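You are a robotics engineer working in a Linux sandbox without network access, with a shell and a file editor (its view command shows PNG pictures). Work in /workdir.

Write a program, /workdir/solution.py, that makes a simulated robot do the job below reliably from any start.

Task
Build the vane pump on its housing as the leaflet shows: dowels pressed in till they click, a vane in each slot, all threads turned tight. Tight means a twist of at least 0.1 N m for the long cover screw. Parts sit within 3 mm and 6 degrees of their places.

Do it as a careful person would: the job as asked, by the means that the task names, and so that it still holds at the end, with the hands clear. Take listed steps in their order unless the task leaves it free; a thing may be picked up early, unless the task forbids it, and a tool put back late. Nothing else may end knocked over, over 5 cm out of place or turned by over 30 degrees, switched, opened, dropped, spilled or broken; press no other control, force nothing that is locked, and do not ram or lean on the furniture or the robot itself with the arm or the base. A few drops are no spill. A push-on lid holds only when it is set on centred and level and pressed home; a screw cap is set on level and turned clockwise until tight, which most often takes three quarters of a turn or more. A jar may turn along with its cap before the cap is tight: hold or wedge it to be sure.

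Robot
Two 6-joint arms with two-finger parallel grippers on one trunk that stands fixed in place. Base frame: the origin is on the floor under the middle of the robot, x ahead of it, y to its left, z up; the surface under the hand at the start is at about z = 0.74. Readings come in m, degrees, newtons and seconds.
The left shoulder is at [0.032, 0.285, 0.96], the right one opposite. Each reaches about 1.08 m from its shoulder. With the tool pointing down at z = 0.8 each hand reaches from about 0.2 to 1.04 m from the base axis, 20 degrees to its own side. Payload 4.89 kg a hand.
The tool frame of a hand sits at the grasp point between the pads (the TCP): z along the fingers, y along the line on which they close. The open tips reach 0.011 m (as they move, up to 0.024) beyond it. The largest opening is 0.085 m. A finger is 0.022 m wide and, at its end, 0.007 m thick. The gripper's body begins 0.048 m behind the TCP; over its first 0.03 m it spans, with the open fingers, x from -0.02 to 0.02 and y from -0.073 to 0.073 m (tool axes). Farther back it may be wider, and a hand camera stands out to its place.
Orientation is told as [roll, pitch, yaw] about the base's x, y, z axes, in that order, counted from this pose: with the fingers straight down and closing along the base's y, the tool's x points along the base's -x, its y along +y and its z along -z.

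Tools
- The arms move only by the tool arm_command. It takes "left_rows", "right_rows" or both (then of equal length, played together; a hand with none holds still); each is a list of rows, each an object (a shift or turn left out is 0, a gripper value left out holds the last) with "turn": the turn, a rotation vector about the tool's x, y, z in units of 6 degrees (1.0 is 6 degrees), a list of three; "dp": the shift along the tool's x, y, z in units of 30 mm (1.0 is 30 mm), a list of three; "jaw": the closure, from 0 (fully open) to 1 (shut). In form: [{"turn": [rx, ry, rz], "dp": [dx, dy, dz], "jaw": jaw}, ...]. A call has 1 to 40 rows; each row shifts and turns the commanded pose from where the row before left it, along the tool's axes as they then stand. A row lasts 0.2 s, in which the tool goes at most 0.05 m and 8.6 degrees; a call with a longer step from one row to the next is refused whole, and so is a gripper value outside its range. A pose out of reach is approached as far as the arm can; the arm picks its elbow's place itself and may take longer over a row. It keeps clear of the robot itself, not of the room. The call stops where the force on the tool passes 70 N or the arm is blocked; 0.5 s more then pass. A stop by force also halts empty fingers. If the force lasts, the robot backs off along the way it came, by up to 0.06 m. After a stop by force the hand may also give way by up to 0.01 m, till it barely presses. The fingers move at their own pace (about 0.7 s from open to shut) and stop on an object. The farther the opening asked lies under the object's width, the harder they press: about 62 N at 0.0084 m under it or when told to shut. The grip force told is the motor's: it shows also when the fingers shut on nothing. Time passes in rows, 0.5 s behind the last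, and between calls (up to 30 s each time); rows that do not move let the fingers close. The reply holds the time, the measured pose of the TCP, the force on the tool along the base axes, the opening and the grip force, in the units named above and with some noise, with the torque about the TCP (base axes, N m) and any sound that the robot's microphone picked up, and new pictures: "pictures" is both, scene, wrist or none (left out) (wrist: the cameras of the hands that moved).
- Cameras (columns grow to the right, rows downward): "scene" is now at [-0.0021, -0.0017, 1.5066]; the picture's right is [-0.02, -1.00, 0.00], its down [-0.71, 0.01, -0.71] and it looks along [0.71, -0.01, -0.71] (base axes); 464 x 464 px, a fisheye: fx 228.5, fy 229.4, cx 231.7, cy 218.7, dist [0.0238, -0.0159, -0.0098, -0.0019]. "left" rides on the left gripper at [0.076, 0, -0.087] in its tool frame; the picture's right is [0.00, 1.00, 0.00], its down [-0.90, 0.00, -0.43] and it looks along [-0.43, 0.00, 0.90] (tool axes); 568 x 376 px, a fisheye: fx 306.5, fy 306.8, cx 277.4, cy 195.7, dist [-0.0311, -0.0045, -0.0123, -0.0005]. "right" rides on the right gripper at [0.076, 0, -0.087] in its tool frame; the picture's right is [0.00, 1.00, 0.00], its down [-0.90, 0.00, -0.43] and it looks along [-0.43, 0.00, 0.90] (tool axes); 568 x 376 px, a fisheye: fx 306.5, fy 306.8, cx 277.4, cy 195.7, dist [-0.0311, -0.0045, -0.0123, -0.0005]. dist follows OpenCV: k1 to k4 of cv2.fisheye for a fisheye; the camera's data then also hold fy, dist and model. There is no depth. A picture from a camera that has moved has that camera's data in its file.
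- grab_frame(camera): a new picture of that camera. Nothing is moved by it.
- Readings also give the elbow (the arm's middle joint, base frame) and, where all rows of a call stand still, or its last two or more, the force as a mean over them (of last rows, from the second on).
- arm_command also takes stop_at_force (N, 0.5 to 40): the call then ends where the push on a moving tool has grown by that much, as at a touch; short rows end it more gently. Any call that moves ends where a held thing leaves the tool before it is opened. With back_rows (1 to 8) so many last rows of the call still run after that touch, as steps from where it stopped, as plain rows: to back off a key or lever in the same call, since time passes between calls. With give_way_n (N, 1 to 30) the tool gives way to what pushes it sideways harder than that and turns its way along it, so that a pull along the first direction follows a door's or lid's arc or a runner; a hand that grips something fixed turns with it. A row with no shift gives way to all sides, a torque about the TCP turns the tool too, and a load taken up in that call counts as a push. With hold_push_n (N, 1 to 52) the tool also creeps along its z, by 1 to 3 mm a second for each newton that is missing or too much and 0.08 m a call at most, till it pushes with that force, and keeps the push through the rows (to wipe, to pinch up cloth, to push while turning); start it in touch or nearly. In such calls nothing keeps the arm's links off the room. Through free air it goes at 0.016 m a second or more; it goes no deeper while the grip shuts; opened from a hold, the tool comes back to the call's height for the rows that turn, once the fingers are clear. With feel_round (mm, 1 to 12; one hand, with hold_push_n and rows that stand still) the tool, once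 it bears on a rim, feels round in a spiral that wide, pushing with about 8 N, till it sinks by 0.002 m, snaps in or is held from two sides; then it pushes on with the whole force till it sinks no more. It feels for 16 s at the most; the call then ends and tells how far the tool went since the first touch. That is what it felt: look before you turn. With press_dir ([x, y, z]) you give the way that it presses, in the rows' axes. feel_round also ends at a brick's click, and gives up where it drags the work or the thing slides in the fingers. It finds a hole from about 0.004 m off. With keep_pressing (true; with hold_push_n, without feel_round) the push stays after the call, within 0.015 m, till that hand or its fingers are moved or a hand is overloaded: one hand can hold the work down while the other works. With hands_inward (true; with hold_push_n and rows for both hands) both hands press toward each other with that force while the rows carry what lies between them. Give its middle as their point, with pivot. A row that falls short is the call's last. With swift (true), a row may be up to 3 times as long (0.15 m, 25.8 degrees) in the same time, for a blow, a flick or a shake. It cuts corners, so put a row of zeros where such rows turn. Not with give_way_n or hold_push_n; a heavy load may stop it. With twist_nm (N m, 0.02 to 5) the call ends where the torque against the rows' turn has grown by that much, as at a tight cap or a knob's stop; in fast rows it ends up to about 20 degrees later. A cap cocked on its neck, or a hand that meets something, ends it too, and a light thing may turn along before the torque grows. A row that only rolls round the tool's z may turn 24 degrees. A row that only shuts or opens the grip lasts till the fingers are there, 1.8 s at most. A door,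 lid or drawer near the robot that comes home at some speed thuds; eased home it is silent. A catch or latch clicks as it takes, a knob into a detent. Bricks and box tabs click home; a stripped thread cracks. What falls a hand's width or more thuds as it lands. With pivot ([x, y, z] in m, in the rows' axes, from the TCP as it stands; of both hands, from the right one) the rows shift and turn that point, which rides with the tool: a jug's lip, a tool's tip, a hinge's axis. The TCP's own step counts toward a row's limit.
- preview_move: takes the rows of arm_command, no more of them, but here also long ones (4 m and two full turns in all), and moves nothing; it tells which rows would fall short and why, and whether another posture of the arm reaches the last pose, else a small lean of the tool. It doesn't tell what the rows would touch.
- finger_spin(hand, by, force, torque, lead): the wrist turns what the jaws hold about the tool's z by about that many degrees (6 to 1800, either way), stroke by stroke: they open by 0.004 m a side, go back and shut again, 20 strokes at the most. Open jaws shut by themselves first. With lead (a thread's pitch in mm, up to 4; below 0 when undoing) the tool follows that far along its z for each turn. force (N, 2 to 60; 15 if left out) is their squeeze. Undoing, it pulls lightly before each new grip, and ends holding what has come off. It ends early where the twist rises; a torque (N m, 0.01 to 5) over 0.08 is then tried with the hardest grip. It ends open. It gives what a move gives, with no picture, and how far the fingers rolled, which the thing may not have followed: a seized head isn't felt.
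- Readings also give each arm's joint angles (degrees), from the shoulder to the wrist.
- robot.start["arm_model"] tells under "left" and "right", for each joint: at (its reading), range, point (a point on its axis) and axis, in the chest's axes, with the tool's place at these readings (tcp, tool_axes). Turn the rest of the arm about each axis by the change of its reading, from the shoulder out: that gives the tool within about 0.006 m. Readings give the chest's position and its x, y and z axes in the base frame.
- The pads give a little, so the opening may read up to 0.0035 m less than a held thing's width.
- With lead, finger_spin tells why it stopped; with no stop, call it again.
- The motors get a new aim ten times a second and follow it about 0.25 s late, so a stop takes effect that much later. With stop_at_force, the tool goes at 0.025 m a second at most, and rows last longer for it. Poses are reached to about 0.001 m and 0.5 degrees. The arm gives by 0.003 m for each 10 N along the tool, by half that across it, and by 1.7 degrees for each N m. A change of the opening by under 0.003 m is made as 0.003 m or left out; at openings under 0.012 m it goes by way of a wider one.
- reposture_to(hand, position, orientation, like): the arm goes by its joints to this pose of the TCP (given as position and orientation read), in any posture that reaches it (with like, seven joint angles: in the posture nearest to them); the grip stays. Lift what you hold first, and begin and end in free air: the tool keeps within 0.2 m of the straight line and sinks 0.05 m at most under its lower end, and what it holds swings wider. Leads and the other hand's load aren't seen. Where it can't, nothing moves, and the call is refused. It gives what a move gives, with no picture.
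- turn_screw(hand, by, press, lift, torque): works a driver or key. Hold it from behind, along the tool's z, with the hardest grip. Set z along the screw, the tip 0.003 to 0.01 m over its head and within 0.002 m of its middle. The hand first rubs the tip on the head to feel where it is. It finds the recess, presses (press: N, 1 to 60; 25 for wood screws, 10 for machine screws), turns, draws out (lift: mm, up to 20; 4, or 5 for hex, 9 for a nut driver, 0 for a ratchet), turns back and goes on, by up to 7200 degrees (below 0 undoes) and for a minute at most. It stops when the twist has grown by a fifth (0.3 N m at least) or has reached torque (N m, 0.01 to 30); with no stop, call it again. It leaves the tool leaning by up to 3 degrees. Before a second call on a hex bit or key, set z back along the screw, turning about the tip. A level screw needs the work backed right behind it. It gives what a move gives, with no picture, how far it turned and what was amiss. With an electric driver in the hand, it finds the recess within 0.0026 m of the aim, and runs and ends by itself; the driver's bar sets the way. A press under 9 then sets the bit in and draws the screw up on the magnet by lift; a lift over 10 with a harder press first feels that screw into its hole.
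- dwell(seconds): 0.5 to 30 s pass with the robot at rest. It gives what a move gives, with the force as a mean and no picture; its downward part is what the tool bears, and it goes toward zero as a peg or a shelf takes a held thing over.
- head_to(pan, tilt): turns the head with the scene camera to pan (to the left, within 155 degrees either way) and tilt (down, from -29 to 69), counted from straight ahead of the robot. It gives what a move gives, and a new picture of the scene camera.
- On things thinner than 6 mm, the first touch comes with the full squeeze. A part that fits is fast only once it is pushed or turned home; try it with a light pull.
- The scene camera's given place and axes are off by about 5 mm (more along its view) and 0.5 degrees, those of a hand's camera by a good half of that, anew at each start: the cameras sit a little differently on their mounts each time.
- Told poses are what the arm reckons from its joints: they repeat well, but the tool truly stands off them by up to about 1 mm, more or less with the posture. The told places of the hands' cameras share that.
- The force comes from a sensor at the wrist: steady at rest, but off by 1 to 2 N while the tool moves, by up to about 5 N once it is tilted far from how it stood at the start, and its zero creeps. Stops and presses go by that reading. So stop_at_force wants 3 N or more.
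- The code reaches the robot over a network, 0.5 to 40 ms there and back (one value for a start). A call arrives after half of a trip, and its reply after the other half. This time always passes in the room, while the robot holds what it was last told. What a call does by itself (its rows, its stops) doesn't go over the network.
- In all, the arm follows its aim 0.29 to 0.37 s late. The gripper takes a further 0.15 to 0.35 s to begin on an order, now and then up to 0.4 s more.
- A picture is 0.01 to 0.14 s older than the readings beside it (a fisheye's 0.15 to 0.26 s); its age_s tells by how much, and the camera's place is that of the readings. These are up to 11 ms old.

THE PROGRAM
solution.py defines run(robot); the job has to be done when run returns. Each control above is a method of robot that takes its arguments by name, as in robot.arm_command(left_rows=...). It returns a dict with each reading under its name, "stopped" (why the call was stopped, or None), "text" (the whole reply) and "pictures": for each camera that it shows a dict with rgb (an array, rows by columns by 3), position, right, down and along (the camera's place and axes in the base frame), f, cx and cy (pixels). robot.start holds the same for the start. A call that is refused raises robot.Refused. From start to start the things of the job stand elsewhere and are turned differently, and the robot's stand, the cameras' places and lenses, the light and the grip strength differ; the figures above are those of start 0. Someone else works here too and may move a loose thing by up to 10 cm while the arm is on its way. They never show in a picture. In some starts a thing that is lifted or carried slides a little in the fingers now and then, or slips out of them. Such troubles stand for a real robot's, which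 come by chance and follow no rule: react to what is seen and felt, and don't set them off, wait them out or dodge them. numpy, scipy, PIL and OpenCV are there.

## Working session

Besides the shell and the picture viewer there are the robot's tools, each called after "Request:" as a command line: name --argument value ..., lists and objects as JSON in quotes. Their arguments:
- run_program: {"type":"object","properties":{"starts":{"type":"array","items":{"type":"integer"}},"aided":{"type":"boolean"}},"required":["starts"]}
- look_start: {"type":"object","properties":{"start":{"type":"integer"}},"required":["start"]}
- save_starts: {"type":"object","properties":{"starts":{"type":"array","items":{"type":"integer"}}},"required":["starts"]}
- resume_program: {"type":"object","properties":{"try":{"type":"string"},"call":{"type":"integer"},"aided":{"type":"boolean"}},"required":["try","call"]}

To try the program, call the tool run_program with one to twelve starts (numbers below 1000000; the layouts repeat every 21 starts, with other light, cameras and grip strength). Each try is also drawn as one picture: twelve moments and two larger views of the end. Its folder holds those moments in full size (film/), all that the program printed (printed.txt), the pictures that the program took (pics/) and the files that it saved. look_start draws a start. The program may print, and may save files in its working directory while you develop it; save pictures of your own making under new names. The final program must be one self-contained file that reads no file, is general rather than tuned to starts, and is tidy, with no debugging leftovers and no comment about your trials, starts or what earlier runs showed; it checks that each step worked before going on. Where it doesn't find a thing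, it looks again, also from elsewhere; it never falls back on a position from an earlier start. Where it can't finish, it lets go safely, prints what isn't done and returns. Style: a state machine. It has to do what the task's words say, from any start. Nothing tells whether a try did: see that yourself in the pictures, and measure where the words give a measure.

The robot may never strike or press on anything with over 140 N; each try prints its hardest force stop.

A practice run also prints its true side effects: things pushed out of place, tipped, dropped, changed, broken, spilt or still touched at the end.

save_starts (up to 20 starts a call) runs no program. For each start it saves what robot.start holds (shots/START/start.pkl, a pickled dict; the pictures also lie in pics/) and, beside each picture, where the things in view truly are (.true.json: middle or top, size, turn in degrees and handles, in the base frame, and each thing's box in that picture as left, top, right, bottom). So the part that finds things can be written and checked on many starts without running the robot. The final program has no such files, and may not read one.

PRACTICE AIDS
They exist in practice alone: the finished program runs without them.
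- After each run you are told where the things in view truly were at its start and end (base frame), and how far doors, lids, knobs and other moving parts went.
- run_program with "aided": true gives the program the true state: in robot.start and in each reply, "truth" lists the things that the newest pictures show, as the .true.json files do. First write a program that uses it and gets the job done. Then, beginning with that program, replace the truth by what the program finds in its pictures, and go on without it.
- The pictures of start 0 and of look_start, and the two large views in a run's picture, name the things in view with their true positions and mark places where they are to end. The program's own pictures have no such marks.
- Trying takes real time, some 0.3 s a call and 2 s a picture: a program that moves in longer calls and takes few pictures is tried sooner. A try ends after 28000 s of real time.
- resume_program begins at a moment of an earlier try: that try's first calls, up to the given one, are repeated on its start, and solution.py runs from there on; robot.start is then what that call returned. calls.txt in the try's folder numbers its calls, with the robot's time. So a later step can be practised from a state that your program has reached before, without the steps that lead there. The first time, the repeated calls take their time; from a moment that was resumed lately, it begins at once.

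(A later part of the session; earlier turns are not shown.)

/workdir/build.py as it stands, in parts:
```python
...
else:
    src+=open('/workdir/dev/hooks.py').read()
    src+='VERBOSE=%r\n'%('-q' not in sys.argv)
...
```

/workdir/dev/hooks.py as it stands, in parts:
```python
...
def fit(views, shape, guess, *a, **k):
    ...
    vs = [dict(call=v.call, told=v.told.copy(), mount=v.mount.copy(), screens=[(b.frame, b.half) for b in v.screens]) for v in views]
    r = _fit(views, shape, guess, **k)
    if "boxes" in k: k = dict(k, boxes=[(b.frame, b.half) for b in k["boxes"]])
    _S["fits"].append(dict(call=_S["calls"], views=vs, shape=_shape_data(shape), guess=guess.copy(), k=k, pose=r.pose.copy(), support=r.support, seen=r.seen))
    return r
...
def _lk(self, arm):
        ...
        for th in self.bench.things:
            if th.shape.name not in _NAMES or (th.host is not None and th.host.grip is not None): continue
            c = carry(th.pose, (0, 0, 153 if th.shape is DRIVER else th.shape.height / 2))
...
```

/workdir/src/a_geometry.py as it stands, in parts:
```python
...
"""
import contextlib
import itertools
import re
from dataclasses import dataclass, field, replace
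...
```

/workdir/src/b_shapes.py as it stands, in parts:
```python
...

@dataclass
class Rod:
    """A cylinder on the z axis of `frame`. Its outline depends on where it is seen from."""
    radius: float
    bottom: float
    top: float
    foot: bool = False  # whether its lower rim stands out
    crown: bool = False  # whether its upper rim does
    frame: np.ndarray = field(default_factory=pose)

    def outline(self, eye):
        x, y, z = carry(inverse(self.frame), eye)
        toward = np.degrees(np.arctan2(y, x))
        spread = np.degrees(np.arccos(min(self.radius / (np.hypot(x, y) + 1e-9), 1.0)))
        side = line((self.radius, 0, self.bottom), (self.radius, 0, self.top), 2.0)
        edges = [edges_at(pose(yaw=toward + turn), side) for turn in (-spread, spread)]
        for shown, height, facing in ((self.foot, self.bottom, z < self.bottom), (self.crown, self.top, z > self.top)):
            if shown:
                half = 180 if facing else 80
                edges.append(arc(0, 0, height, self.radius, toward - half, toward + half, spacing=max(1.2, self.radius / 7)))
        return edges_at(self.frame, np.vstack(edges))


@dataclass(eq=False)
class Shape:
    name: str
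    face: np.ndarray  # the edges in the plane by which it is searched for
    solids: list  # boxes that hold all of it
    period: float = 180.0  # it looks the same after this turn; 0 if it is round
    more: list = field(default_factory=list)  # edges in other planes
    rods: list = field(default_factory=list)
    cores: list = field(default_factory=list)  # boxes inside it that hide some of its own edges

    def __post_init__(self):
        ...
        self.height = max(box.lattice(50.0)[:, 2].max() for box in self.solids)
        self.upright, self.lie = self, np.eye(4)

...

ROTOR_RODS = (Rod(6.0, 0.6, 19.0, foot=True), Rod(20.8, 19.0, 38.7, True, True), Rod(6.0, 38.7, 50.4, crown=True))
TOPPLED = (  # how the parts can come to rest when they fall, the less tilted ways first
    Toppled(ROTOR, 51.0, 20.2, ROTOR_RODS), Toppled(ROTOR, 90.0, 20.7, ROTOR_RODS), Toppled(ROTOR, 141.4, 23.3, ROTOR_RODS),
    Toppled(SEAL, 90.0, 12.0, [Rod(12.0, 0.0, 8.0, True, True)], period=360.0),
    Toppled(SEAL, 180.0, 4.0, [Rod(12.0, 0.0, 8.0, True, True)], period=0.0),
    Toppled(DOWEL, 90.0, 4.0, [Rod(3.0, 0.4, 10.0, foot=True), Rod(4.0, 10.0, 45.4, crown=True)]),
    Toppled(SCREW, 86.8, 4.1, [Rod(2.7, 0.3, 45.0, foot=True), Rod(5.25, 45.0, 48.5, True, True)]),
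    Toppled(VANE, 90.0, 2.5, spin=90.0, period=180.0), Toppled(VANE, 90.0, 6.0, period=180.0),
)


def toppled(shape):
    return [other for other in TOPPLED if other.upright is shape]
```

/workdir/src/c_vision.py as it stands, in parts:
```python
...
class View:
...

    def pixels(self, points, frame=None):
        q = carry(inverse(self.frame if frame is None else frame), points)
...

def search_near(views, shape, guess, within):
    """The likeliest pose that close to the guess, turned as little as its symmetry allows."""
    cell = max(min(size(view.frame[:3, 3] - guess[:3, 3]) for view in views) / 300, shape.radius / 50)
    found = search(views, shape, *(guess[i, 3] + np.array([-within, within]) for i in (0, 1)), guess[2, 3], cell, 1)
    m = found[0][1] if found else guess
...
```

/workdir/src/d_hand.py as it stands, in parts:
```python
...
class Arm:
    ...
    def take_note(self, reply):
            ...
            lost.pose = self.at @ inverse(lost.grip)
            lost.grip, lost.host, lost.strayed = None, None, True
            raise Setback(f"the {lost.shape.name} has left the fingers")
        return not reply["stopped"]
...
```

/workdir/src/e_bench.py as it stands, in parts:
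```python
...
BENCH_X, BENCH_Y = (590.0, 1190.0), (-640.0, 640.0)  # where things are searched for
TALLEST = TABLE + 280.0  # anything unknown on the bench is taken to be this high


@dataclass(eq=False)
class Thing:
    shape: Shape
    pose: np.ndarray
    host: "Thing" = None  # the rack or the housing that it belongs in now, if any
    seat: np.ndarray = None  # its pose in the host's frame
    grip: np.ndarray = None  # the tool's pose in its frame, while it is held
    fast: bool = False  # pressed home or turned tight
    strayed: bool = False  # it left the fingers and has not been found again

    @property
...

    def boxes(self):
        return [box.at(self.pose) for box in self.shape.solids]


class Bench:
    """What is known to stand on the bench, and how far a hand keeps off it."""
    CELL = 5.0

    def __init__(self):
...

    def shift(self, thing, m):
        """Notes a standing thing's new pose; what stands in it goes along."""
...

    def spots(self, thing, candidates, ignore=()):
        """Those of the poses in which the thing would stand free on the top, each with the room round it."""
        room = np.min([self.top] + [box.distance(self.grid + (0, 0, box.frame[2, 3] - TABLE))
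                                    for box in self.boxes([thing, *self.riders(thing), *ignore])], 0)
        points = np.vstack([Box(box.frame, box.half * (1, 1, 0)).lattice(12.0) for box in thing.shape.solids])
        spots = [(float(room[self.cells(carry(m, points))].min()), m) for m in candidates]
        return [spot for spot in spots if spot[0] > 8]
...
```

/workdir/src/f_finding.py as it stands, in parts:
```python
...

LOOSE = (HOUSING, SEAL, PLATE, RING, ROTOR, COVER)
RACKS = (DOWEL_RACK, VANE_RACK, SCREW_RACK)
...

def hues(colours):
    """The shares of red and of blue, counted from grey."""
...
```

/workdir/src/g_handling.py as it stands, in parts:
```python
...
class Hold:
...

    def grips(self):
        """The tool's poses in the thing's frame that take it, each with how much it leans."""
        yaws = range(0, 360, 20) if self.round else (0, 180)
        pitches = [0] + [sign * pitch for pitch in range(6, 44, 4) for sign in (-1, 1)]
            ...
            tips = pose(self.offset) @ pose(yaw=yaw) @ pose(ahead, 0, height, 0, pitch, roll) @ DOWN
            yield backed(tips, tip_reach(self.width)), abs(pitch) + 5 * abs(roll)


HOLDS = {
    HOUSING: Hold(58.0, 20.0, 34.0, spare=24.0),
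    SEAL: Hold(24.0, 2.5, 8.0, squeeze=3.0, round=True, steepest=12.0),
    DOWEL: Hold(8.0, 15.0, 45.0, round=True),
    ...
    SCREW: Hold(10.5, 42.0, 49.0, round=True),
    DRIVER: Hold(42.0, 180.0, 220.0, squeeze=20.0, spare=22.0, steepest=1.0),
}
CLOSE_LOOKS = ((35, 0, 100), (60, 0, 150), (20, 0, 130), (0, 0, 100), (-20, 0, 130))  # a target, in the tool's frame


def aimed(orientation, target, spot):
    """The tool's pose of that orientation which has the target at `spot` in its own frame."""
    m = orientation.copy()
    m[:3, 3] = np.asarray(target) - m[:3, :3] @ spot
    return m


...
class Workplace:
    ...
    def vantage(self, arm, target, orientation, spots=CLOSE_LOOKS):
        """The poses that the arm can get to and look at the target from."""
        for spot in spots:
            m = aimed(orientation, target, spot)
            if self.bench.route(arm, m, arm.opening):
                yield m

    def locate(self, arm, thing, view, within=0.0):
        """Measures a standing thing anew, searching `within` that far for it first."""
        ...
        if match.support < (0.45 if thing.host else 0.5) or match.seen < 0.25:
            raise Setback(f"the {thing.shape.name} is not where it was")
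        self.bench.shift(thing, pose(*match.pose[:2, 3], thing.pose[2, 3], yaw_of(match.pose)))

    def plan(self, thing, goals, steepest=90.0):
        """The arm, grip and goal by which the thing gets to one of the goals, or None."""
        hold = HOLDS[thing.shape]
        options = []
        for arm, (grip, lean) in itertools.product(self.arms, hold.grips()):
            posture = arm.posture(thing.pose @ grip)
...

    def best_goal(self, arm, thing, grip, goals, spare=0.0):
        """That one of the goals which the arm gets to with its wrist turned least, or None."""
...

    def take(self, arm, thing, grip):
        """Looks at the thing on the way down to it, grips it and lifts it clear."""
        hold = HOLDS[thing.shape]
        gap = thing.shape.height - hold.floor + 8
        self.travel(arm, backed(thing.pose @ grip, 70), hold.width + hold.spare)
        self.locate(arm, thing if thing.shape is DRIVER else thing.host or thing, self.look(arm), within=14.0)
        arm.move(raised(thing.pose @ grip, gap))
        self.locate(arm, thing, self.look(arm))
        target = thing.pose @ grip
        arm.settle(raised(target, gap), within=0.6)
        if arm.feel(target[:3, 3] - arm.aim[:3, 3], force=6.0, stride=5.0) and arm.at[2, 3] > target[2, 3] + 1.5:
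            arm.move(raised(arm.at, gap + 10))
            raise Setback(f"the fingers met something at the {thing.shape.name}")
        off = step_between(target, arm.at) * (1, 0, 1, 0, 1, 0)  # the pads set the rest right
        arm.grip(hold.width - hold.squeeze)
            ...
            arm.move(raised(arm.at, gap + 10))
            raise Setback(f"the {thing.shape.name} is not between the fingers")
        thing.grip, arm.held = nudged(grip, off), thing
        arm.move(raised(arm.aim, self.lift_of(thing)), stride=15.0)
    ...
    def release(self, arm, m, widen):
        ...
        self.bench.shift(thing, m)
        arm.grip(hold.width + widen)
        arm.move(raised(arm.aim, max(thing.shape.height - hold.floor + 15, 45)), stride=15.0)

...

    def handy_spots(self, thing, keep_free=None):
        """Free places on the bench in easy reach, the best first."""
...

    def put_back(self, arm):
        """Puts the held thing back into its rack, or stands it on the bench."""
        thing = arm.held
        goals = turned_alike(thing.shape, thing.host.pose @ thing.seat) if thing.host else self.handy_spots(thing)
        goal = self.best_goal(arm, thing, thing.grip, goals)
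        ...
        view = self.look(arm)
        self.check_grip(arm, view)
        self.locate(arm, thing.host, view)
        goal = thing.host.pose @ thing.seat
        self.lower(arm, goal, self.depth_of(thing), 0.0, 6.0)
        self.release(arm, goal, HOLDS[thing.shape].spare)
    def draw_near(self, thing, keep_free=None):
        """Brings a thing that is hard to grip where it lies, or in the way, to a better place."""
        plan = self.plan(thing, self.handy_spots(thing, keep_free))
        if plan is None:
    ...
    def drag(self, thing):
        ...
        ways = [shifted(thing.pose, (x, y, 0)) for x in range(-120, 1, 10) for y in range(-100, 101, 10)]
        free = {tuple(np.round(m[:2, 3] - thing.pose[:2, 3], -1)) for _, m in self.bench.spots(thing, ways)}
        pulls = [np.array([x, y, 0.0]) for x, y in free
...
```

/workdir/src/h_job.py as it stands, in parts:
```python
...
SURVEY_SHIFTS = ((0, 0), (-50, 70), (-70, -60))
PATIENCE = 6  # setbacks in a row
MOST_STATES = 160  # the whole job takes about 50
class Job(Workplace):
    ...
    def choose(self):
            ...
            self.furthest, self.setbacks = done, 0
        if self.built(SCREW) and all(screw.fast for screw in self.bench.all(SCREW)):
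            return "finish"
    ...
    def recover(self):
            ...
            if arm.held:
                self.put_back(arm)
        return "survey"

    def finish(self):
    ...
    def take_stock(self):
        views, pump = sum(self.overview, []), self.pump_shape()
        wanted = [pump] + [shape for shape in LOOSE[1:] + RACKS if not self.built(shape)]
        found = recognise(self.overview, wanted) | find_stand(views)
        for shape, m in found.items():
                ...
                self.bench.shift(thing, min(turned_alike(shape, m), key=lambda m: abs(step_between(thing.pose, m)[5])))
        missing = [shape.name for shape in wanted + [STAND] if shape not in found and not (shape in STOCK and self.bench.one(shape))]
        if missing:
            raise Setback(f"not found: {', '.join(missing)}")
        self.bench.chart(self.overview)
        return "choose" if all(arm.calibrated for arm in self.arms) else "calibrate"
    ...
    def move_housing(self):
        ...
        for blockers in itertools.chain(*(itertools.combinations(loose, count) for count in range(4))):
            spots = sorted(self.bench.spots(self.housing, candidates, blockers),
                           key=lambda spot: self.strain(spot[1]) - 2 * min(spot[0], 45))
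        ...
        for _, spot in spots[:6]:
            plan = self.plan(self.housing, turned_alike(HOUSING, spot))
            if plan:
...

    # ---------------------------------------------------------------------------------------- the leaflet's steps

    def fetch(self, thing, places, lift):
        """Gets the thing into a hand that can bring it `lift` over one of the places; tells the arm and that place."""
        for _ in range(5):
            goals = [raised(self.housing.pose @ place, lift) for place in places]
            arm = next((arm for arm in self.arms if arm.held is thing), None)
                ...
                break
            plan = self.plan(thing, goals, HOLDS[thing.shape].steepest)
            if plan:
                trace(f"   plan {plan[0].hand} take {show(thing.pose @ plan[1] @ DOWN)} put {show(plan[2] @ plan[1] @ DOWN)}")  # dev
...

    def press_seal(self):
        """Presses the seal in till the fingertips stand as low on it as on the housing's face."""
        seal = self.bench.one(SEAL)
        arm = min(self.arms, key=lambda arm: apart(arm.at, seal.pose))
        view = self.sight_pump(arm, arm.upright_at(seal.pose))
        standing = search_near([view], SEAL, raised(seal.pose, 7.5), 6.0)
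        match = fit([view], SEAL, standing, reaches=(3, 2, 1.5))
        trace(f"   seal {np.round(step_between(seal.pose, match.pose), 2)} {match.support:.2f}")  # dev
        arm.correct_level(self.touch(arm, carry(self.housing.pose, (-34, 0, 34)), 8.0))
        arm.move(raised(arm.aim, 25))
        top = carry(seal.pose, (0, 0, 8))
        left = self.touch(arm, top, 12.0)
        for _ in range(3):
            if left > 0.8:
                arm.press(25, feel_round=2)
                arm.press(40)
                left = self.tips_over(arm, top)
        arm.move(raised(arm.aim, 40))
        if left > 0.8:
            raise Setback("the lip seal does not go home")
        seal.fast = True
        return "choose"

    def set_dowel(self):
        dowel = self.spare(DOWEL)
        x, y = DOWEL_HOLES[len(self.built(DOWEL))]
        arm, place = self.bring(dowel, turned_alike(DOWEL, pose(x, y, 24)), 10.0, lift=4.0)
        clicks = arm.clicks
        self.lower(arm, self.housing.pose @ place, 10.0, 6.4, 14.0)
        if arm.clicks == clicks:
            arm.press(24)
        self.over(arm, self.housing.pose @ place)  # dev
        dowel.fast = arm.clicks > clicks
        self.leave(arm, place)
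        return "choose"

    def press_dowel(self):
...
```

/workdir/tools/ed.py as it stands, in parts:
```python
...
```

View /workdir/view/a.png

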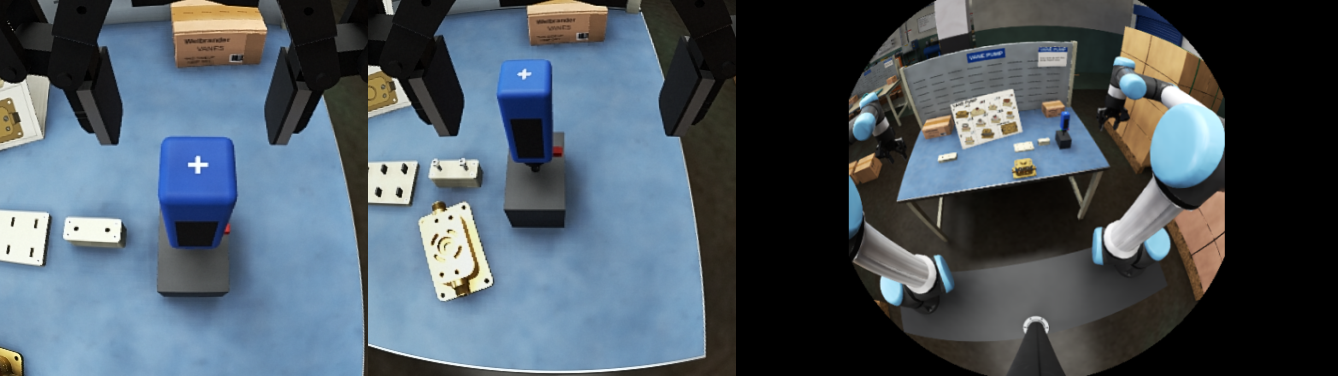

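```bash
cd /workdir/tools; python - <<'EOF'
from ed import *
between('b_','ROTOR_RODS = ',None,'''ROTOR_RODS = (Rod(6.0, 0.6, 19.0, foot=True), Rod(20.8, 19.0, 38.7, True, True), Rod(6.0, 38.7, 50.4, crown=True))
SEAL_RODS = (Rod(12.0, 0.0, 8.0, True, True),)
ROTOR_TIPPED = Toppled(ROTOR, 51.0, 20.2, ROTOR_RODS)
ROTOR_ON_RIM = Toppled(ROTOR, 90.0, 20.7, ROTOR_RODS)
ROTOR_OVER = Toppled(ROTOR, 141.4, 23.3, ROTOR_RODS)
SEAL_ON_RIM = Toppled(SEAL, 90.0, 12.0, SEAL_RODS)
SEAL_OVER = Toppled(SEAL, 180.0, 4.0, SEAL_RODS, period=0.0)
DOWEL_LYING = Toppled(DOWEL, 90.0, 4.0, (Rod(3.0, 0.4, 10.0, foot=True), Rod(4.0, 10.0, 45.4, crown=True)))
SCREW_LYING = Toppled(SCREW, 86.8, 4.1, (Rod(2.7, 0.3, 45.0, foot=True), Rod(5.25, 45.0, 48.5, True, True)))
VANE_FLAT = Toppled(VANE, 90.0, 2.5, spin=90.0, period=180.0)
VANE_ON_EDGE = Toppled(VANE, 90.0, 6.0, period=180.0)
TOPPLED = (ROTOR_TIPPED, ROTOR_ON_RIM, ROTOR_OVER, SEAL_ON_RIM, SEAL_OVER, DOWEL_LYING, SCREW_LYING, VANE_FLAT, VANE_ON_EDGE)


def lies_of(shape):
    """All the ways in which that kind of thing can rest, the more upright first."""
    return [shape.upright] + [other for other in TOPPLED if other.upright is shape.upright]
''')
sub('b_','self.upright, self.lie = self, np.eye(4)','self.upright, self.lie, self.tilt = self, np.eye(4), 0.0')

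sub('e_','''    def boxes(self):
        return [box.at(self.pose) for box in self.shape.solids]
''','''    def boxes(self):
        return [box.at(self.pose) for box in self.shape.solids]

    def take_as(self, shape):
        """Describes the held thing by another of its lies."""
        change = self.shape.lie @ inverse(shape.lie)
        self.shape, self.pose, self.grip = shape, self.pose @ change, inverse(change) @ self.grip
''')
sub('e_','''    strayed: bool = False  # it left the fingers and has not been found again
''','''    strayed: bool = False  # it is not known where or how it lies
    misses: int = 0  # how often in a row it was not where it was thought to be
''')
sub('e_','''        points = np.vstack([Box(box.frame, box.half * (1, 1, 0)).lattice(12.0) for box in thing.shape.solids])
''','''        points = np.unique(np.vstack([box.lattice(12.0) for box in shape.solids]).round() * (1, 1, 0), axis=0)
''')
sub('e_','''    def spots(self, thing, candidates, ignore=()):
        """Those of the poses in which the thing would stand free on the top, each with the room round it."""
        room = np.min([self.top] + [box.distance(self.grid + (0, 0, box.frame[2, 3] - TABLE))
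                                    for box in self.boxes([thing, *self.riders(thing), *ignore])], 0)
''','''    def spots(self, shape, candidates, ignore=()):
        """Those of the poses in which the shape would stand free on the top, each with the room round it."""
        boxes = self.boxes([*ignore, *(rider for thing in ignore for rider in self.riders(thing))])
        room = np.min([self.top] + [box.distance(self.grid + (0, 0, box.frame[2, 3] - TABLE)) for box in boxes], 0)
''')
sub('e_','''    def shift(self, thing, m):''','''    def vacancies(self, shape):
        """The rack that holds that kind of thing, if any, and its free seats."""
        for rack in self.things:
            kind, seats = STOCK.get(rack.shape, (None, []))
            if kind is shape:
                return rack, [seat for seat in seats if all(apart(seat, rider.seat) > 5 for rider in self.riders(rack))]
        return None, []

    def shift(self, thing, m):''')
sub('e_','''TALLEST = TABLE + 280.0  # anything unknown on the bench is taken to be this high
''','''TALLEST = TABLE + 280.0  # anything unknown on the bench is taken to be this high
LOOSE = (HOUSING, SEAL, PLATE, RING, ROTOR, COVER)
RACKS = (DOWEL_RACK, VANE_RACK, SCREW_RACK)
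STOCK = {  # what each rack holds, and where
    DOWEL_RACK: (DOWEL, [pose(x, 0, 13) for x in (-46, -12)]),
    VANE_RACK: (VANE, [pose(x, y, 4, 90) for y in (20, -20) for x in (40, 0, -40)]),
    SCREW_RACK: (SCREW, [pose(x, 0, 4) for x in (20, -20)]),
    STAND: (DRIVER, [pose(0, 0, 6)]),
}
''')
between('f_','LOOSE = (','def hues','')
sub('h_','self.bench.spots(self.housing, candidates, blockers)','self.bench.spots(HOUSING, candidates, [self.housing, *blockers])')
sub('g_','self.bench.spots(thing, ways)','self.bench.spots(thing.shape, ways, [thing])')

sub('g_','''HOLDS = {
''','''@dataclass
class SlantHold:
    """How a toppled thing is taken so that it can be set down in another lie."""
    width: float
    stretches: tuple  # along its axis: the point that the pads cover, and the limits that the fingers keep within
    rolls: tuple = (0, -8, 8)  # about its axis
    floor: float = 0.0
    squeeze: float = 10.0
    spare: float = 14.0

    def grips(self, shape, then):
        """The tool's poses in the thing's frame whose fingertips stay off the ground in both lies, each with its cost."""
        tip, side = tip_reach(self.width), self.width / 2 + 7
        corners = np.array(list(itertools.product((-11, 11), (-side, side), (tip, tip - 38))))
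        to_upright = inverse(shape.lie)
        to_then = then.lie @ to_upright
        for (height, lowest, highest), roll, pitch, flip in itertools.product(
                self.stretches, self.rolls, range(-68, 69, 4), (0, 180)):
            orientation = pose(pitch=shape.tilt) @ pose(yaw=roll, pitch=pitch - shape.tilt) @ pose(yaw=flip) @ DOWN
            lean = np.degrees(np.arccos(min(-orientation[2, 2], -(to_then @ orientation)[2, 2])))
            for margin, end in itertools.product(np.arange(6, 0.9, -0.5) if lean < 69 else (), (0, -1, 1)):
                tool = aimed(orientation, carry(shape.lie, (0, 0, height)), (end * (11 - margin), 0, tip - margin))
                here, there, along = (carry(m @ tool, corners)[:, 2] for m in (np.eye(4), to_then, to_upright))
                if min(here.min(), there.min()) > 0.7 and lowest < along.min() and along.max() < highest:
                    yield tool, lean + abs(roll) - 2 * margin
                    break


ANYWHERE = -np.inf, np.inf
BY_SHAFT = SlantHold(12.0, ((46.0, 40.2, np.inf), (7.0, -np.inf, 17.5)), rolls=(0, -18, 18, -36, 36))
HOLDS = {
''')
sub('g_','''    DRIVER: Hold(42.0, 180.0, 220.0, squeeze=20.0, spare=22.0, steepest=1.0),
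''','''    DRIVER: Hold(42.0, 180.0, 220.0, squeeze=20.0, spare=22.0, steepest=1.0),
    ROTOR_TIPPED: BY_SHAFT,
    ROTOR_ON_RIM: BY_SHAFT,
    ROTOR_OVER: BY_SHAFT,
    SEAL_ON_RIM: SlantHold(24.0, ((4.0, *ANYWHERE),)),
    SEAL_OVER: SlantHold(24.0, ((4.0, *ANYWHERE),), rolls=(0,)),
    DOWEL_LYING: SlantHold(8.0, ((39.0, *ANYWHERE), (30.0, *ANYWHERE), (15.0, *ANYWHERE))),
    SCREW_LYING: SlantHold(10.5, ((47.0, *ANYWHERE),)),
    VANE_FLAT: SlantHold(12.0, ((17.0, *ANYWHERE), (10.0, *ANYWHERE)), rolls=(0,)),
    VANE_ON_EDGE: SlantHold(5.0, ((15.0, *ANYWHERE),), rolls=(0,)),
''')
sub('g_','SEAL: Hold(24.0, 2.5, 8.0, squeeze=3.0, round=True, steepest=12.0)','SEAL: Hold(24.0, 2.5, 8.0, round=True, steepest=12.0)')
between('g_','    def plan(self, thing, goals','    def best_goal','''    def plan(self, thing, goals, grips):
        """The arm, grip and goal by which the thing gets to one of the goals, or None."""
        hold = HOLDS[thing.shape]
        options = []
        for arm, (grip, cost) in itertools.product(self.arms, grips):
            posture = arm.posture(thing.pose @ grip)
            if posture.possible:
                cost += 0.04 * abs(posture.twist) + 0.1 * max(posture.stretch - 740, 0)
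                options.append((cost, len(options), arm, grip))
        for _, _, arm, grip in sorted(options):
            take = thing.pose @ grip
            way = [take, raised(take, 25), raised(take, self.lift_of(thing)), backed(take, 70)]
            if self.bench.allows(arm, way, hold.width + hold.spare, [thing]):
                goal = self.best_goal(arm, thing, grip, goals, spare=1.5)
                if goal is not None:
                    return arm, grip, goal
        return None

''')
sub('g_','''    def grips(self):
        """The tool's poses in the thing's frame that take it, each with how much it leans."""
''','''    def grips(self, steepest=90.0):
        """The tool's poses in the thing's frame that take it, each with how much it leans."""
''')
sub('g_','''            yield backed(tips, tip_reach(self.width)), abs(pitch) + 5 * abs(roll)
''','''            if abs(pitch) + 5 * abs(roll) < steepest:
                yield backed(tips, tip_reach(self.width)), abs(pitch) + 5 * abs(roll)
''')
sub('g_','self.plan(thing, self.handy_spots(thing, keep_free))','self.plan(thing, self.handy_spots(thing, thing.shape, keep_free), HOLDS[thing.shape].grips())')
sub('g_','if thing.host else self.handy_spots(thing)','if thing.host else self.handy_spots(thing, thing.shape)')
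sub('h_','self.plan(self.housing, turned_alike(HOUSING, spot))','self.plan(self.housing, turned_alike(HOUSING, spot), HOLDS[HOUSING].grips())')
sub('h_','''            plan = self.plan(thing, goals, HOLDS[thing.shape].steepest)
''','''            plan = self.plan(thing, goals, hold.grips(hold.steepest))
''')
sub('h_','''        for _ in range(5):
            goals = [raised(self.housing''','''        hold = HOLDS[thing.shape]
        for _ in range(5):
            goals = [raised(self.housing''')
between('h_','        if not self.plan(vane, [','        self.build_in(vane','''        goals = [raised(self.housing.pose @ slot, 10) for slot in self.free_slots()]
        if not self.plan(vane, goals, HOLDS[VANE].grips(1.0)):
            vane.pose = vane.pose @ pose(yaw=180)
            vane.seat = vane.seat @ pose(yaw=180) if vane.host else None
''')
between('g_','    def handy_spots','    def put_back','''    def handy_spots(self, thing, shape, keep_free=None):
        """Free places on the bench in easy reach for the thing to rest as that shape, the best first."""
        candidates = [pose(x, y, TABLE, yaw) for x, y, yaw
                      in itertools.product(range(660, 880, 20), range(-420, 421, 20), range(0, 180, 30))
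                      if keep_free is None or apart(pose(x, y), keep_free) > 110 + shape.radius]
        spots = self.bench.spots(shape, candidates, [thing])
        spots.sort(key=lambda spot: apart(spot[1], thing.pose) / 10 - min(spot[0], 40 if shape.radius > 30 else 70))
        handy = (m for _, m in spots if self.handiest(m).stretch_to(m) < LONGEST_STRETCH - 30)
        return [alike for m in itertools.islice(handy, 12) for alike in (m, m @ pose(yaw=180))]

''')
EOF
cat > t25.py <<'EOF'
from lib import *
j=loadjob('/workdir/runs/033_start1/snap_0263_lost.pkl')
for th in j.bench.things:
    if th.host is None: print(th.shape.name,show(th.pose))
th=j.bench.one(ROTOR); th.strayed=False
for sh in TOPPLED:
    th.shape=sh
    for then in lies_of(sh):
        if then.tilt>=sh.tilt: continue
        t=time.time(); G=list(HOLDS[sh].grips(sh,then)); t1=time.time()-t; res=[]
        for yaw in range(0,360,30):
            th.pose=pose(780,250,TABLE,yaw)
            if sh.upright in (DOWEL,SCREW):
                rack=j.bench.one(DOWEL_RACK if sh.upright is DOWEL else SCREW_RACK); seat=STOCK[rack.shape][1][0]
                if sh.upright is SCREW: th.pose=pose(780,-380,TABLE,yaw)
                keep=j.bench.things; j.bench.things=[o for o in keep if not (o.host is rack and apart(o.seat,seat)<5)]
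                goals=turned_alike(sh.upright,rack.pose@seat)
            else: goals=j.handy_spots(th,then)
            p=j.plan(th,[g@then.lie@inverse(sh.lie) for g in goals],G)
            res.append('%s%2.0f/%2.0f'%(p[0].hand[0],lean_of(th.pose@p[1]),lean_of(p[2]@p[1])) if p else '  --  ')
        print(sh.name[8:],sh.tilt,'>',then.tilt,len(G),'%.1fs %.1fs'%(t1,time.time()-t),' '.join(res))
EOF
python t25.py
```

```text
housing (699.7 -49.7 740.0 y90.3 l0.0)
rotor (769.9 57.6 814.2 y39.2 l0.2)
cover (745.9 -273.1 740.0 y145.9 l0.0)
dowel rack (869.7 319.9 740.0 y90.2 l0.0)
vane rack (858.8 -170.6 740.0 y88.8 l0.0)
screw rack (868.9 -300.0 740.0 y90.0 l0.0)
driver's stand (849.2 -419.6 740.0 y0.0 l0.0)
rotor 51.0 > 0.0 220 0.2s 3.5s l24/27 l24/27 l24/27 l24/27 l24/27 l24/27 l24/27 l24/27 r28/23 l24/27 l24/27 l24/27
rotor 90.0 > 0.0 80 0.2s 3.2s l30/66 l28/62 l44/46 l44/46 l44/46 l44/46 l44/46 r44/46 r44/46 l44/46 l32/58 l24/66
rotor 90.0 > 51.0 150 0.3s 3.6s l20/19 l20/19 l20/19 l20/19 l20/19 l20/19 l20/19 l20/19 l20/19 l20/19 l20/19 l20/19
rotor 141.4 > 0.0 0 0.0s 2.8s   --     --     --     --     --     --     --     --     --     --     --     --  
rotor 141.4 > 51.0 0 0.2s 3.1s   --     --     --     --     --     --     --     --     --     --     --     --  
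rotor 141.4 > 90.0 202 0.2s 3.6s l24/27 l24/27 l24/27 l24/27 l24/27 l24/27 l24/27 l24/27 l24/27 l24/27 l24/27 l24/27
lip seal 90.0 > 0.0 4 0.1s 3.3s   --   l28/62 l28/62 l28/62 l28/62 l28/62 l28/62 l28/62 r28/62 l28/62 l28/62 l24/66
lip seal 180.0 > 0.0 0 0.0s 2.9s   --     --     --     --     --     --     --     --     --     --     --     --  
lip seal 180.0 > 90.0 4 0.0s 3.0s   --     --     --   l64/26 l64/26   --     --     --   l64/26 l64/26   --     --  
dowel 90.0 > 0.0 174 0.2s 0.8s l29/62 l36/54 l44/46 l44/46 l44/46 l44/46 l44/46 r44/46 r44/46 l44/46 l36/54 l28/62
screw 86.8 > 0.0 78 0.1s 0.8s   --     --     --   r44/43 r44/43 r44/43 r44/43 r44/43 r52/35   --     --     --  
vane 90.0 > 0.0 16 0.0s 2.9s   --     --   l44/46 l44/46 l44/46 l44/46 l44/46 r44/46 r44/46 l44/46   --     --  
vane 90.0 > 0.0 10 0.0s 2.8s   --     --   l52/38 l52/38 l52/38 l52/38 r52/38 l52/38 l52/38 l52/38   --     --  
```

```bash
cd /workdir/tools; python - <<'EOF'
from ed import *
sub('e_','''    def take_as(self, shape):''','''    def stray(self):
        self.grip, self.host, self.strayed, self.misses = None, None, True, 0

    def missed(self, how):
        """The setback for not meeting the thing where it was thought to be. The second time it counts as strayed."""
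        self.misses += 1
        if (self.misses > 1 or self.shape.tilt) and self.shape not in (HOUSING, *STOCK):
            self.stray()
        return Setback(f"the {self.shape.name} {how}")

    def take_as(self, shape):''')
sub('d_','''            lost.grip, lost.host, lost.strayed = None, None, True
''','''            lost.stray()
''')
sub('c_','''    def pixels(self, points, frame=None):''','''    def screened(self, boxes):
        view = copy.copy(self)
        view.screens = self.screens + boxes
        return view

    def pixels(self, points, frame=None):''')
sub('a_','import contextlib\n','import contextlib\nimport copy\n')
sub('c_','''def search_near(views, shape, guess, within):''','''def around(m, within):
    return [m[i, 3] + np.array([-within, within]) for i in (0, 1)]


def search_near(views, shape, guess, within):''')
sub('c_','*(guess[i, 3] + np.array([-within, within]) for i in (0, 1)), guess[2, 3]','*around(guess, within), guess[2, 3]')
s=open('/workdir/src/f_finding.py').read()
s+='''

def likely_lies(views, kind, xs, ys, boxes):
    """How a stray thing may rest in that area, on the bench or on one of the boxes: (match, shape), the best first."""
    views = [view.screened([box.grown(np.array([1.5, 1.5, -0.5])) for box in boxes]) for view in views]
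    grounds = [block(np.ptp(xs), np.ptp(ys), 0.0, TABLE, np.mean(xs), np.mean(ys))]
    grounds += [box for box in boxes if box.half[:2].min() > 12]
    found = []
    for ground, shape in itertools.product(grounds, lies_of(kind)):
        corners = ground.lattice(1e4)
        low, high = np.maximum(corners.min(0)[:2], (xs[0], ys[0])), np.minimum(corners.max(0)[:2], (xs[1], ys[1]))
        if (high - low).min() < 3:
            continue
        cell = max((high - low).max() / 700, min(shape.radius / 18, 1.5), 0.7)
        for score, guess in search(views, shape, *zip(low, high), corners[:, 2].max(), cell, count=3):
            points = carry(guess, shape.edges[:, :3])
            if ground.distance(guess[:3, 3]) < 1 and all(box.distance(points).min() > -4 for box in boxes if box is not ground):
                for turn in (0, 180) if shape.period == 360 else (0,):
                    match = fit(views, shape, guess @ pose(yaw=turn), (3, 3, 0.3, 0.05, 0.05, 6), (3, 2, 1.5))
                    match.score = score  # dev
                    found.append((match, shape))
    return sorted((entry for entry in found if entry[0].seen > 0.4), key=lambda entry: -entry[0].support)
'''
open('/workdir/src/f_finding.py','w').write(s)

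sub('g_','''            raise Setback(f"the {thing.shape.name} is not where it was")
''','''            raise thing.missed("is not where it was")
''')
between('g_','    def take(self','        target = thing.pose @ grip','''    def take(self, arm, thing, grip):
        """Looks at the thing on the way down to it, grips it and lifts it clear."""
        hold = HOLDS[thing.shape]
        self.travel(arm, backed(thing.pose @ grip, 70), hold.width + hold.spare)
        if not thing.shape.tilt:
            self.locate(arm, thing if thing.shape is DRIVER else thing.host or thing, self.look(arm), within=14.0)
            arm.move(raised(thing.pose @ grip, hold.gap_over(thing.shape)))
            self.locate(arm, thing, self.look(arm))
        self.grasp(arm, thing, grip)

    def grasp(self, arm, thing, grip):
        hold = HOLDS[thing.shape]
        gap = hold.gap_over(thing.shape)
''')
sub('g_','hold.gap_over(thing.shape)','thing.shape.height - hold.floor + 8',count=2)
sub('g_','''            raise Setback(f"the fingers met something at the {thing.shape.name}")''','''            raise thing.missed("is in the fingers' way")''')
sub('g_','''            raise Setback(f"the {thing.shape.name} is not between the fingers")
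        thing.grip, arm.held = nudged(grip, off), thing''','''            raise thing.missed("is not between the fingers")
        thing.grip, thing.misses, arm.held = nudged(grip, off), 0, thing''')
sub('g_','''        arm.grip(hold.width + widen)
''','''        arm.grip(arm.opening + widen)
''')
sub('g_','''        self.check_grip(arm, view)
        self.locate(arm, thing.host, view)
''','''        self.check_grip(arm, view)
        if view.frame[2, 2] < -0.7:  # the camera looks down on the rack
            self.locate(arm, thing.host, view)
''')
sub('g_','''    def locate(self, arm, thing, view, within=0.0):''','''    def views_round(self, m, spots):
        """Pictures of the place from three sides."""
        arm = self.handiest(m)
        heading = arm.posture(pose(*m[:3, 3]) @ DOWN).heading
        views = []
        for turn in (-70, 0, 70):
            orientations = (pose(yaw=heading, pitch=pitch) @ pose(yaw=turn) @ DOWN for pitch in (0, -15, -30))
            tool = next((tool for orientation in orientations for tool in self.vantage(arm, m[:3, 3], orientation, spots)), None)
            if tool is not None:
                self.travel(arm, tool, FULL_OPENING)
                views.append(arm.look())
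        return views

    def locate(self, arm, thing, view, within=0.0):''')
sub('g_','''        for spot in spots:
            m = aimed(orientation, target, spot)
            if self.bench.route(arm, m, arm.opening):''','''        for spot in spots:
            m = aimed(orientation, target, spot)
            if self.bench.route(arm, m, arm.opening if arm.held else FULL_OPENING):''')

sub('h_','''        if self.built(SCREW) and all(''','''        if any(thing.shape.tilt for thing in self.bench.things):
            return "stand_up"
        if self.built(SCREW) and all(''')
sub('h_','''                self.put_back(arm)
        return "survey"
''','''                self.put_back(arm)
        return "find_stray" if any(thing.strayed and thing is not self.housing for thing in self.bench.things) else "survey"
''')
sub('h_','''        missing = [shape.name for shape in wanted + [STAND] if shape not in found and not (shape in STOCK and self.bench.one(shape))]
        if missing:
            raise Setback(f"not found: {', '.join(missing)}")
''','''        missing = [shape for shape in wanted + [STAND] if shape not in found and not (shape in STOCK and self.bench.one(shape))]
        if missing:
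            thing = self.bench.one(missing[0])
            raise thing.missed("is not found") if thing and self.arms[-1].calibrated else Setback(f"no {missing[0].name} is found")
''')
sub('h_','''        wanted = [pump] + [shape for shape in LOOSE[1:] + RACKS if not self.built(shape)]
''','''        elsewhere = [thing.shape.upright for thing in self.bench.things if thing.shape.tilt or thing.pose[2, 3] > TABLE + 5]
        wanted = [pump] + [shape for shape in LOOSE[1:] + RACKS if shape not in elsewhere]
''')
sub('h_','''    # ---------------------------------------------------------------------------------------- the leaflet's steps
''','''    # ------------------------------------------------------------------------------------------ things that fell

    def find_stray(self):
        """Looks for a thing round where it was last known to be; if that has failed, all over the bench."""
        thing = next(thing for thing in self.bench.things if thing.strayed and thing is not self.housing)
        kind, boxes = thing.shape.upright, self.bench.boxes()
        if thing.misses % 2:
            self.survey()
            views, area = sum(self.overview, []), (BENCH_X, BENCH_Y)
        else:
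            views, area = self.views_round(pose(*thing.pose[:2, 3], TABLE + kind.height), WIDE_LOOKS), around(thing.pose, 130.0)
        thing.misses += 1
        rack, seats = self.bench.vacancies(kind)
        for seat in seats:
            match = fit(views, kind, rack.pose @ seat, (1, 1, 0.3, 0.05, 0.05, 2), (2, 1.5), self.in_the_way(self.arms[0], thing))
            trace(f"   seat {match.support:.2f} {match.seen:.2f}")  # dev
            if match.support > 0.6 and match.seen > 0.3:
                thing.shape, thing.host, thing.seat = kind, rack, seat
                return self.found(thing, rack.pose @ seat)
        tried = []
        for guess, shape in likely_lies(views, kind, *area, boxes):
            if len(tried) < 3 and guess.support > 0.45 and all(apart(guess.pose, m) > 20 for m in tried):
                tried.append(guess.pose)
                trace(f"   guess {shape.name} {shape.tilt} {show(guess.pose)} {guess.support:.2f} {guess.score:.2f}")  # dev
                close = self.views_round(raised(guess.pose, shape.height), NEAR_LOOKS)
                for match, thing.shape in likely_lies(close, kind, *around(guess.pose, 14.0), boxes)[:1]:
                    trace(f"   close {thing.shape.name} {thing.shape.tilt} {show(match.pose)} {match.support:.2f} {match.score:.2f}")  # dev
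                    if match.support > 0.65:
                        return self.found(thing, pose(*match.pose[:3, 3], yaw_of(match.pose)))
        raise Setback(f"the {kind.name} is not found")

    def found(self, thing, m):
        self.bench.shift(thing, m)
        thing.misses = 0
        return "choose"

    def stand_up(self):
        """Turns a toppled thing upright in the air; where no grip does that, into a lie that is nearer to it."""
        thing = next(thing for thing in self.bench.things if thing.shape.tilt)
        shape = thing.shape
        rack, seats = self.bench.vacancies(shape.upright)
        for then in [other for other in lies_of(shape) if other.tilt < shape.tilt] + [shape]:
            racked = then in (DOWEL, SCREW, DRIVER)
            if racked:
                goals = [m for seat in seats for m in turned_alike(then, rack.pose @ seat)]
            else:
                goals = [m for m in self.handy_spots(thing, then) if not then.tilt or abs(yaw_of(m)) > 85]
            turn = then.lie @ inverse(shape.lie)
            grips = list(HOLDS[shape].grips(shape, then))
            for thing.pose in turned_alike(shape, thing.pose):
                plan = self.plan(thing, [goal @ turn for goal in goals], grips)
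                if plan:
                    arm, grip, goal = plan
                    trace(f"   turn to {then.tilt} {arm.hand} take {show(thing.pose @ grip @ DOWN)} put {show(goal @ grip @ DOWN)}")  # dev
                    self.take(arm, thing, grip)
                    thing.take_as(then)
                    if racked:
                        thing.host, thing.seat = rack, inverse(rack.pose) @ goal @ inverse(turn)
                        self.put_back(arm)
                    else:
                        self.set_down(arm, goal @ inverse(turn))
                    if not then.tilt:
                        return "choose"
                    thing.stray()
                    return "find_stray"
        self.drag(thing)
        thing.stray()
        return "find_stray"

    # ---------------------------------------------------------------------------------------- the leaflet's steps
''')
sub('h_','''PATIENCE = 6''','''WIDE_LOOKS = ((40, 0, 170), (0, 0, 170), (40, 0, 250), (-50, 0, 200))
NEAR_LOOKS = ((40, 0, 50), (45, 0, 80), (10, 0, 80), (45, 0, 130), (0, 0, 130), (-40, 0, 130), (40, 0, 250))
PATIENCE = 6''')

between('h_','    def press_seal','    def set_dowel','''    def press_seal(self):
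        """Presses the seal in till the fingertips stand as low on it as on the housing's face."""
        seal = self.bench.one(SEAL)
        arm = min(self.arms, key=lambda arm: apart(arm.at, seal.pose))
        view = self.sight_pump(arm, arm.upright_at(seal.pose))
        level = [fit([view], SEAL, search_near([view], SEAL, raised(seal.pose, z), 6.0), reaches=(3, 2, 1.5)) for z in (7.5, 0.0)]
        trace(f"   seal {np.round(step_between(seal.pose, level[0].pose), 2)} {level[0].support:.2f} {level[1].support:.2f}")  # dev
        if max(match.support for match in level) < 0.94 and self.setbacks < 3:
            return self.lift_seal(arm, seal, view, level[0].pose)
        arm.correct_level(self.touch(arm, carry(self.housing.pose, (-34, 0, 34)), 8.0))
        arm.move(raised(arm.aim, 25))
        top = carry(seal.pose, (0, 0, 8))
        left = self.touch(arm, top, 12.0)
        for force in (40, 50, 50):
            if left > 0.8 and apart(arm.at, seal.pose) < 4:
                arm.press(25, feel_round=2)
                arm.press(force)
                left = self.tips_over(arm, top)
        seal.fast = left <= 0.8 and apart(arm.at, seal.pose) < 4
        arm.move(raised(arm.aim, 40))
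        if not seal.fast:
            raise Setback("the lip seal does not go home")
        return "choose"

    def lift_seal(self, arm, seal, view, m):
        """Takes a seal that has tipped into its bore out again, by the two sides that are still level."""
        top = pose(*m[:2, 3], seal.pose[2, 3] + 14.5)
        tips = {yaw: fit([view], SEAL, top @ pose(yaw=yaw, pitch=17) @ pose(z=-8), (3, 3, 0.5, 2, 2, 0.1), (3, 2, 1.5))
                for yaw in range(0, 360, 20)}
        supports = {yaw: sum(tips[(yaw + turn) % 360].support for turn in (-20, 0, 20)) for yaw in tips}
        yaw = max(supports, key=supports.get)
        trace(f"   tipped {yaw} {[round(float(t.support), 1) for t in tips.values()]}")  # dev
        grip = next(HOLDS[SEAL].grips())[0]
        middle = carry(tips[yaw].pose, (0, 0, 4))
        places = turned_alike(HOUSING, pose(*middle[:2], seal.pose[2, 3] + 6.5, yaw))
        seal.pose = min(places, key=lambda m: abs(arm.posture(m @ grip).twist))
        self.setbacks += 1
        self.travel(arm, raised(seal.pose @ grip, 30), HOLDS[SEAL].width + HOLDS[SEAL].spare)
        self.grasp(arm, seal, grip)
        seal.host = None
        self.put_back(arm)
        return "choose"

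''')
EOF
python - <<'EOF'
from dbg import *
import re
for run,i in (('033_start5',73),('033_start5',83),('033_start9',48),('033_start9',58),('034_start9',23),('036_start9',17),('036_start9',21),('036_start9',27)):
    f,vs,sh,k=load(run,i); m=fit(vs,SEAL,pose(*f['pose'][:2,3],773.5),reaches=(3,2,1.5)).pose; top=pose(*m[:2,3],780.5)
    r=[fit(vs,SEAL,top@pose(yaw=y,pitch=17)@pose(z=-8),(3,3,.5,2,2,.1),(3,2,1.5)).support for y in range(0,360,20)]
    print(run,i,' '.join('%2.0f'%(99*x) for x in r))
EOF
```

```text
033_start5 73 77 75 69 69 71 64 62 62 62 65 62 65 71 65 73 54 65 75
033_start5 83 77 67 64 69 78 80 78 77 80 80 84 84 82 73 73 71 84 77
033_start9 48 93 95 92 88 90 88 80 77 78 75 78 86 92 86 90 97 95 93
033_start9 58 80 88 99 90 69 75 77 75 77 69 65 75 75 75 78 65 69 69
034_start9 23 56 56 52 62 64 60 65 62 58 54 54 54 64 49 45 64 50 45
036_start9 17 54 58 54 60 86 99 97 99 99 99 99 95 78 56 58 56 56 58
036_start9 21 65 77 78 65 73 86 99 80 77 64 58 82 67 71 73 73 69 64
036_start9 27 71 78 52 75 77 99 99 99 99 97 99 99 86 73 75 67 71 65
```

```bash
cd /workdir/tools; python - <<'EOF'
from dbg import *
import re
for run,i,g in (('033_start5',73,72),('033_start5',83,82),('033_start9',48,47),('033_start9',58,57),('034_start9',23,2),('036_start9',17,2),('036_start9',21,(742,-51)),('036_start9',27,(740.3,-50.3))):
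    F=pickle.load(open('/workdir/runs/%s/fits.pkl'%run,'rb'))
    f,vs,sh,k=load(run,i,F); c=pose(*(F[g]['pose'][:2,3] if isinstance(g,int) else g),775.7)
    r=[fit(vs,SEAL,c@pose(yaw=y,pitch=17)@pose(z=-4),(1,1,.5,1,3,.1),(3,2,1.5)).support for y in range(0,360,20)]
    print(run,i,' '.join('%2.0f'%(99*x) for x in r))
EOF
```

```text
033_start5 73 43 35 43 49 39 39 41 30 30 39 41 43 39 67 69 56 60 73
033_start5 83 56 58 64 64 73 64 64 62 54 45 35 71 71 65 65 67 56 56
033_start9 48 93 97 92 93 75 71 71 67 62 60 62 75 77 86 88 97 95 92
033_start9 58 78 88 99 95 90 69 75 75 60 64 65 69 69 69 56 58 67 58
034_start9 23 60 52 52 67 62 62 47 52 49 54 52 67 62 65 86 77 65 62
036_start9 17 60 67 80 69 47 86 97 99 99 99 99 80 73 71 71 62 60 69
036_start9 21 62 69 71 67 73 78 99 99 99 99 50 62 54 75 67 64 67 65
036_start9 27 69 73 78 77 58 56 99 99 99 99 99 88 75 75 75 65 58 67
```

```bash
cd /workdir/tools; python - <<'EOF'
from ed import *
sub('h_','return self.lift_seal(arm, seal, view, level[0].pose)','return self.lift_seal(arm, seal, view)')
between('h_','    def lift_seal','        self.setbacks += 1\n        self.travel','''    def lift_seal(self, arm, seal, view):
        """Takes a seal that has tipped into its bore out again, by the two sides that are still level."""
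        middle, yaws = pose(*carry(seal.pose, (0, 0, 9.7))), np.arange(0, 360, 20)
        supports = [fit([view], SEAL, middle @ pose(yaw=yaw, pitch=17) @ pose(z=-4), (1, 1, 0.5, 1, 3, 0.1), (3, 2, 1.5)).support
                    for yaw in yaws]
        yaw = yaws[sum(np.roll(supports, turn) for turn in (-1, 0, 1)).argmax()]
        trace(f"   tipped {yaw} {np.round(supports, 1)}")  # dev
        grip = next(HOLDS[SEAL].grips())[0]
        places = [middle @ pose(z=-3.2, yaw=yaw + turn) for turn in (0, 180)]
        seal.pose = min(places, key=lambda m: abs(arm.posture(m @ grip).twist))
''')
EOF
cd ..; cat > dev/x7.py <<'EOF'
# drop practice: DROPS = [(shape, rows after the lift, ...)]
import random as _random
_rng = _random.Random(SEED)
def _truths(self, arm, kind):
    return [(np.round(1000 * np.array(t["centre"])).astype(int).tolist(), t["yaw"], t["tilt"]) for t in _S["truth"] if t["name"] == _NAMES[kind.name]]
_found = Job.found
def _fd(self, thing, m):
    c = carry(m @ thing.shape.lie, (0, 0, thing.shape.upright.height / 2))
    ts = sorted(_truths(self, None, thing.shape.upright), key=lambda t: size(np.array(t[0]) - c))
    trace(f"   FOUND {thing.shape.name} {thing.shape.tilt} {np.round(c, 1)} yaw {yaw_of(m):.0f} host {thing.host and thing.host.shape.name} truth {ts[:1]}")
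    return _found(self, thing, m)
Job.found = _fd
def _drop(self):
    if not DROPS: return "done"
    kind, row = DROPS.pop(0)
    thing = self.spare(kind); hold = HOLDS[kind]
    trace(f"-- DROP {kind.name} row {row} from {show(thing.pose)}")
    places = turned_alike(kind, pose(0, 0, 80))
    arm, place = self.fetch(thing, places, 0.0)
    goal = next(self.vantage(arm, carry(self.housing.pose, (0, 0, 34)), self.housing.pose @ place @ thing.grip))
    way = []
    for stop in self.bench.route(arm, goal, arm.opening): way += arm.between(way[-1] if way else arm.aim, stop) + [stop]
    way = [arm.aim] * max(-row, 0) + way + way[-1:] * 4
    rows = []
    for m in way:
        step = step_between(arm.aim, m); rows.append({"dp": (step[:3] / 30).tolist(), "turn": (step[3:] / 6).tolist()}); arm.aim = m
    k = min(max(row, 0), len(rows) - 4); rows[k]["jaw"] = float(1 - (hold.width + 6) / FULL_OPENING)
    arm.read(self.robot.arm_command(**{f"{arm.hand}_rows": rows[:k + 4]})); arm.take_aim()
    thing.pose = arm.at @ inverse(thing.grip); arm.held = None; thing.stray(); self.setbacks = 0
    return "find_stray"
Job.drop = _drop
_choose = Job.choose
def _ch(self):
    state = _choose(self)
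    return state if state == "stand_up" else "drop"
Job.choose = _ch
def _gu(self):
    for arm in self.arms: trace(f"GIVE UP {[(t.shape.name, show(t.pose)) for t in self.bench.things if t.strayed]}")
Job.give_up = _gu
_likely = likely_lies
def likely_lies(views, kind, xs, ys, boxes):
    r = _likely(views, kind, xs, ys, boxes)
    _S["n"] = _S.get("n", 0) + 1
    d = dict(kind=kind.name, xs=xs, ys=ys, boxes=[(b.frame, b.half) for b in boxes], truth=_truths(None, None, kind),
             views=[dict(told=v.told, mount=v.mount, screens=[(b.frame, b.half) for b in v.screens]) for v in views])
    _pickle.dump(d, open("lies_%02d.pkl" % _S["n"], "wb"))
    trace(f"      lies {_S['n']}: " + "; ".join(f"{s.tilt:.0f} ({m.pose[0,3]:.0f} {m.pose[1,3]:.0f} {m.pose[2,3]:.0f} y{yaw_of(m.pose):.0f}) {m.support:.2f}/{m.score:.2f}" for m, s in r[:4]))
    trace(f"      truth {[t for t in d['truth'] if t[2] > 3 or kind not in (VANE, DOWEL, SCREW)]}")
    return r
EOF
python - <<'EOF'
import re
s=open('/workdir/dev/hooks.py').read()
s=s.replace('''    r = _fit(views, shape, guess, **k)
''','''    r = _fit(views, shape, guess, **k)
    if shape.tilt or len(_S["fits"]) > 1500: return r
''').replace('if th.shape.name not in _NAMES or','if th.strayed or th.shape.name not in _NAMES or')
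open('/workdir/dev/hooks.py','w').write(s)
EOF
echo 'SEED=1; DROPS=[(ROTOR,1),(DOWEL,1),(VANE,1),(SCREW,1),(SEAL,1),(ROTOR,2),(VANE,2),(DOWEL,3)]' > dev/p.py
./build.py dev runs/033_start9/snap_0086_set_seal.pkl drop +dev/p.py +dev/x7.py
```

```text
resume: try 033_start9 call 86
```

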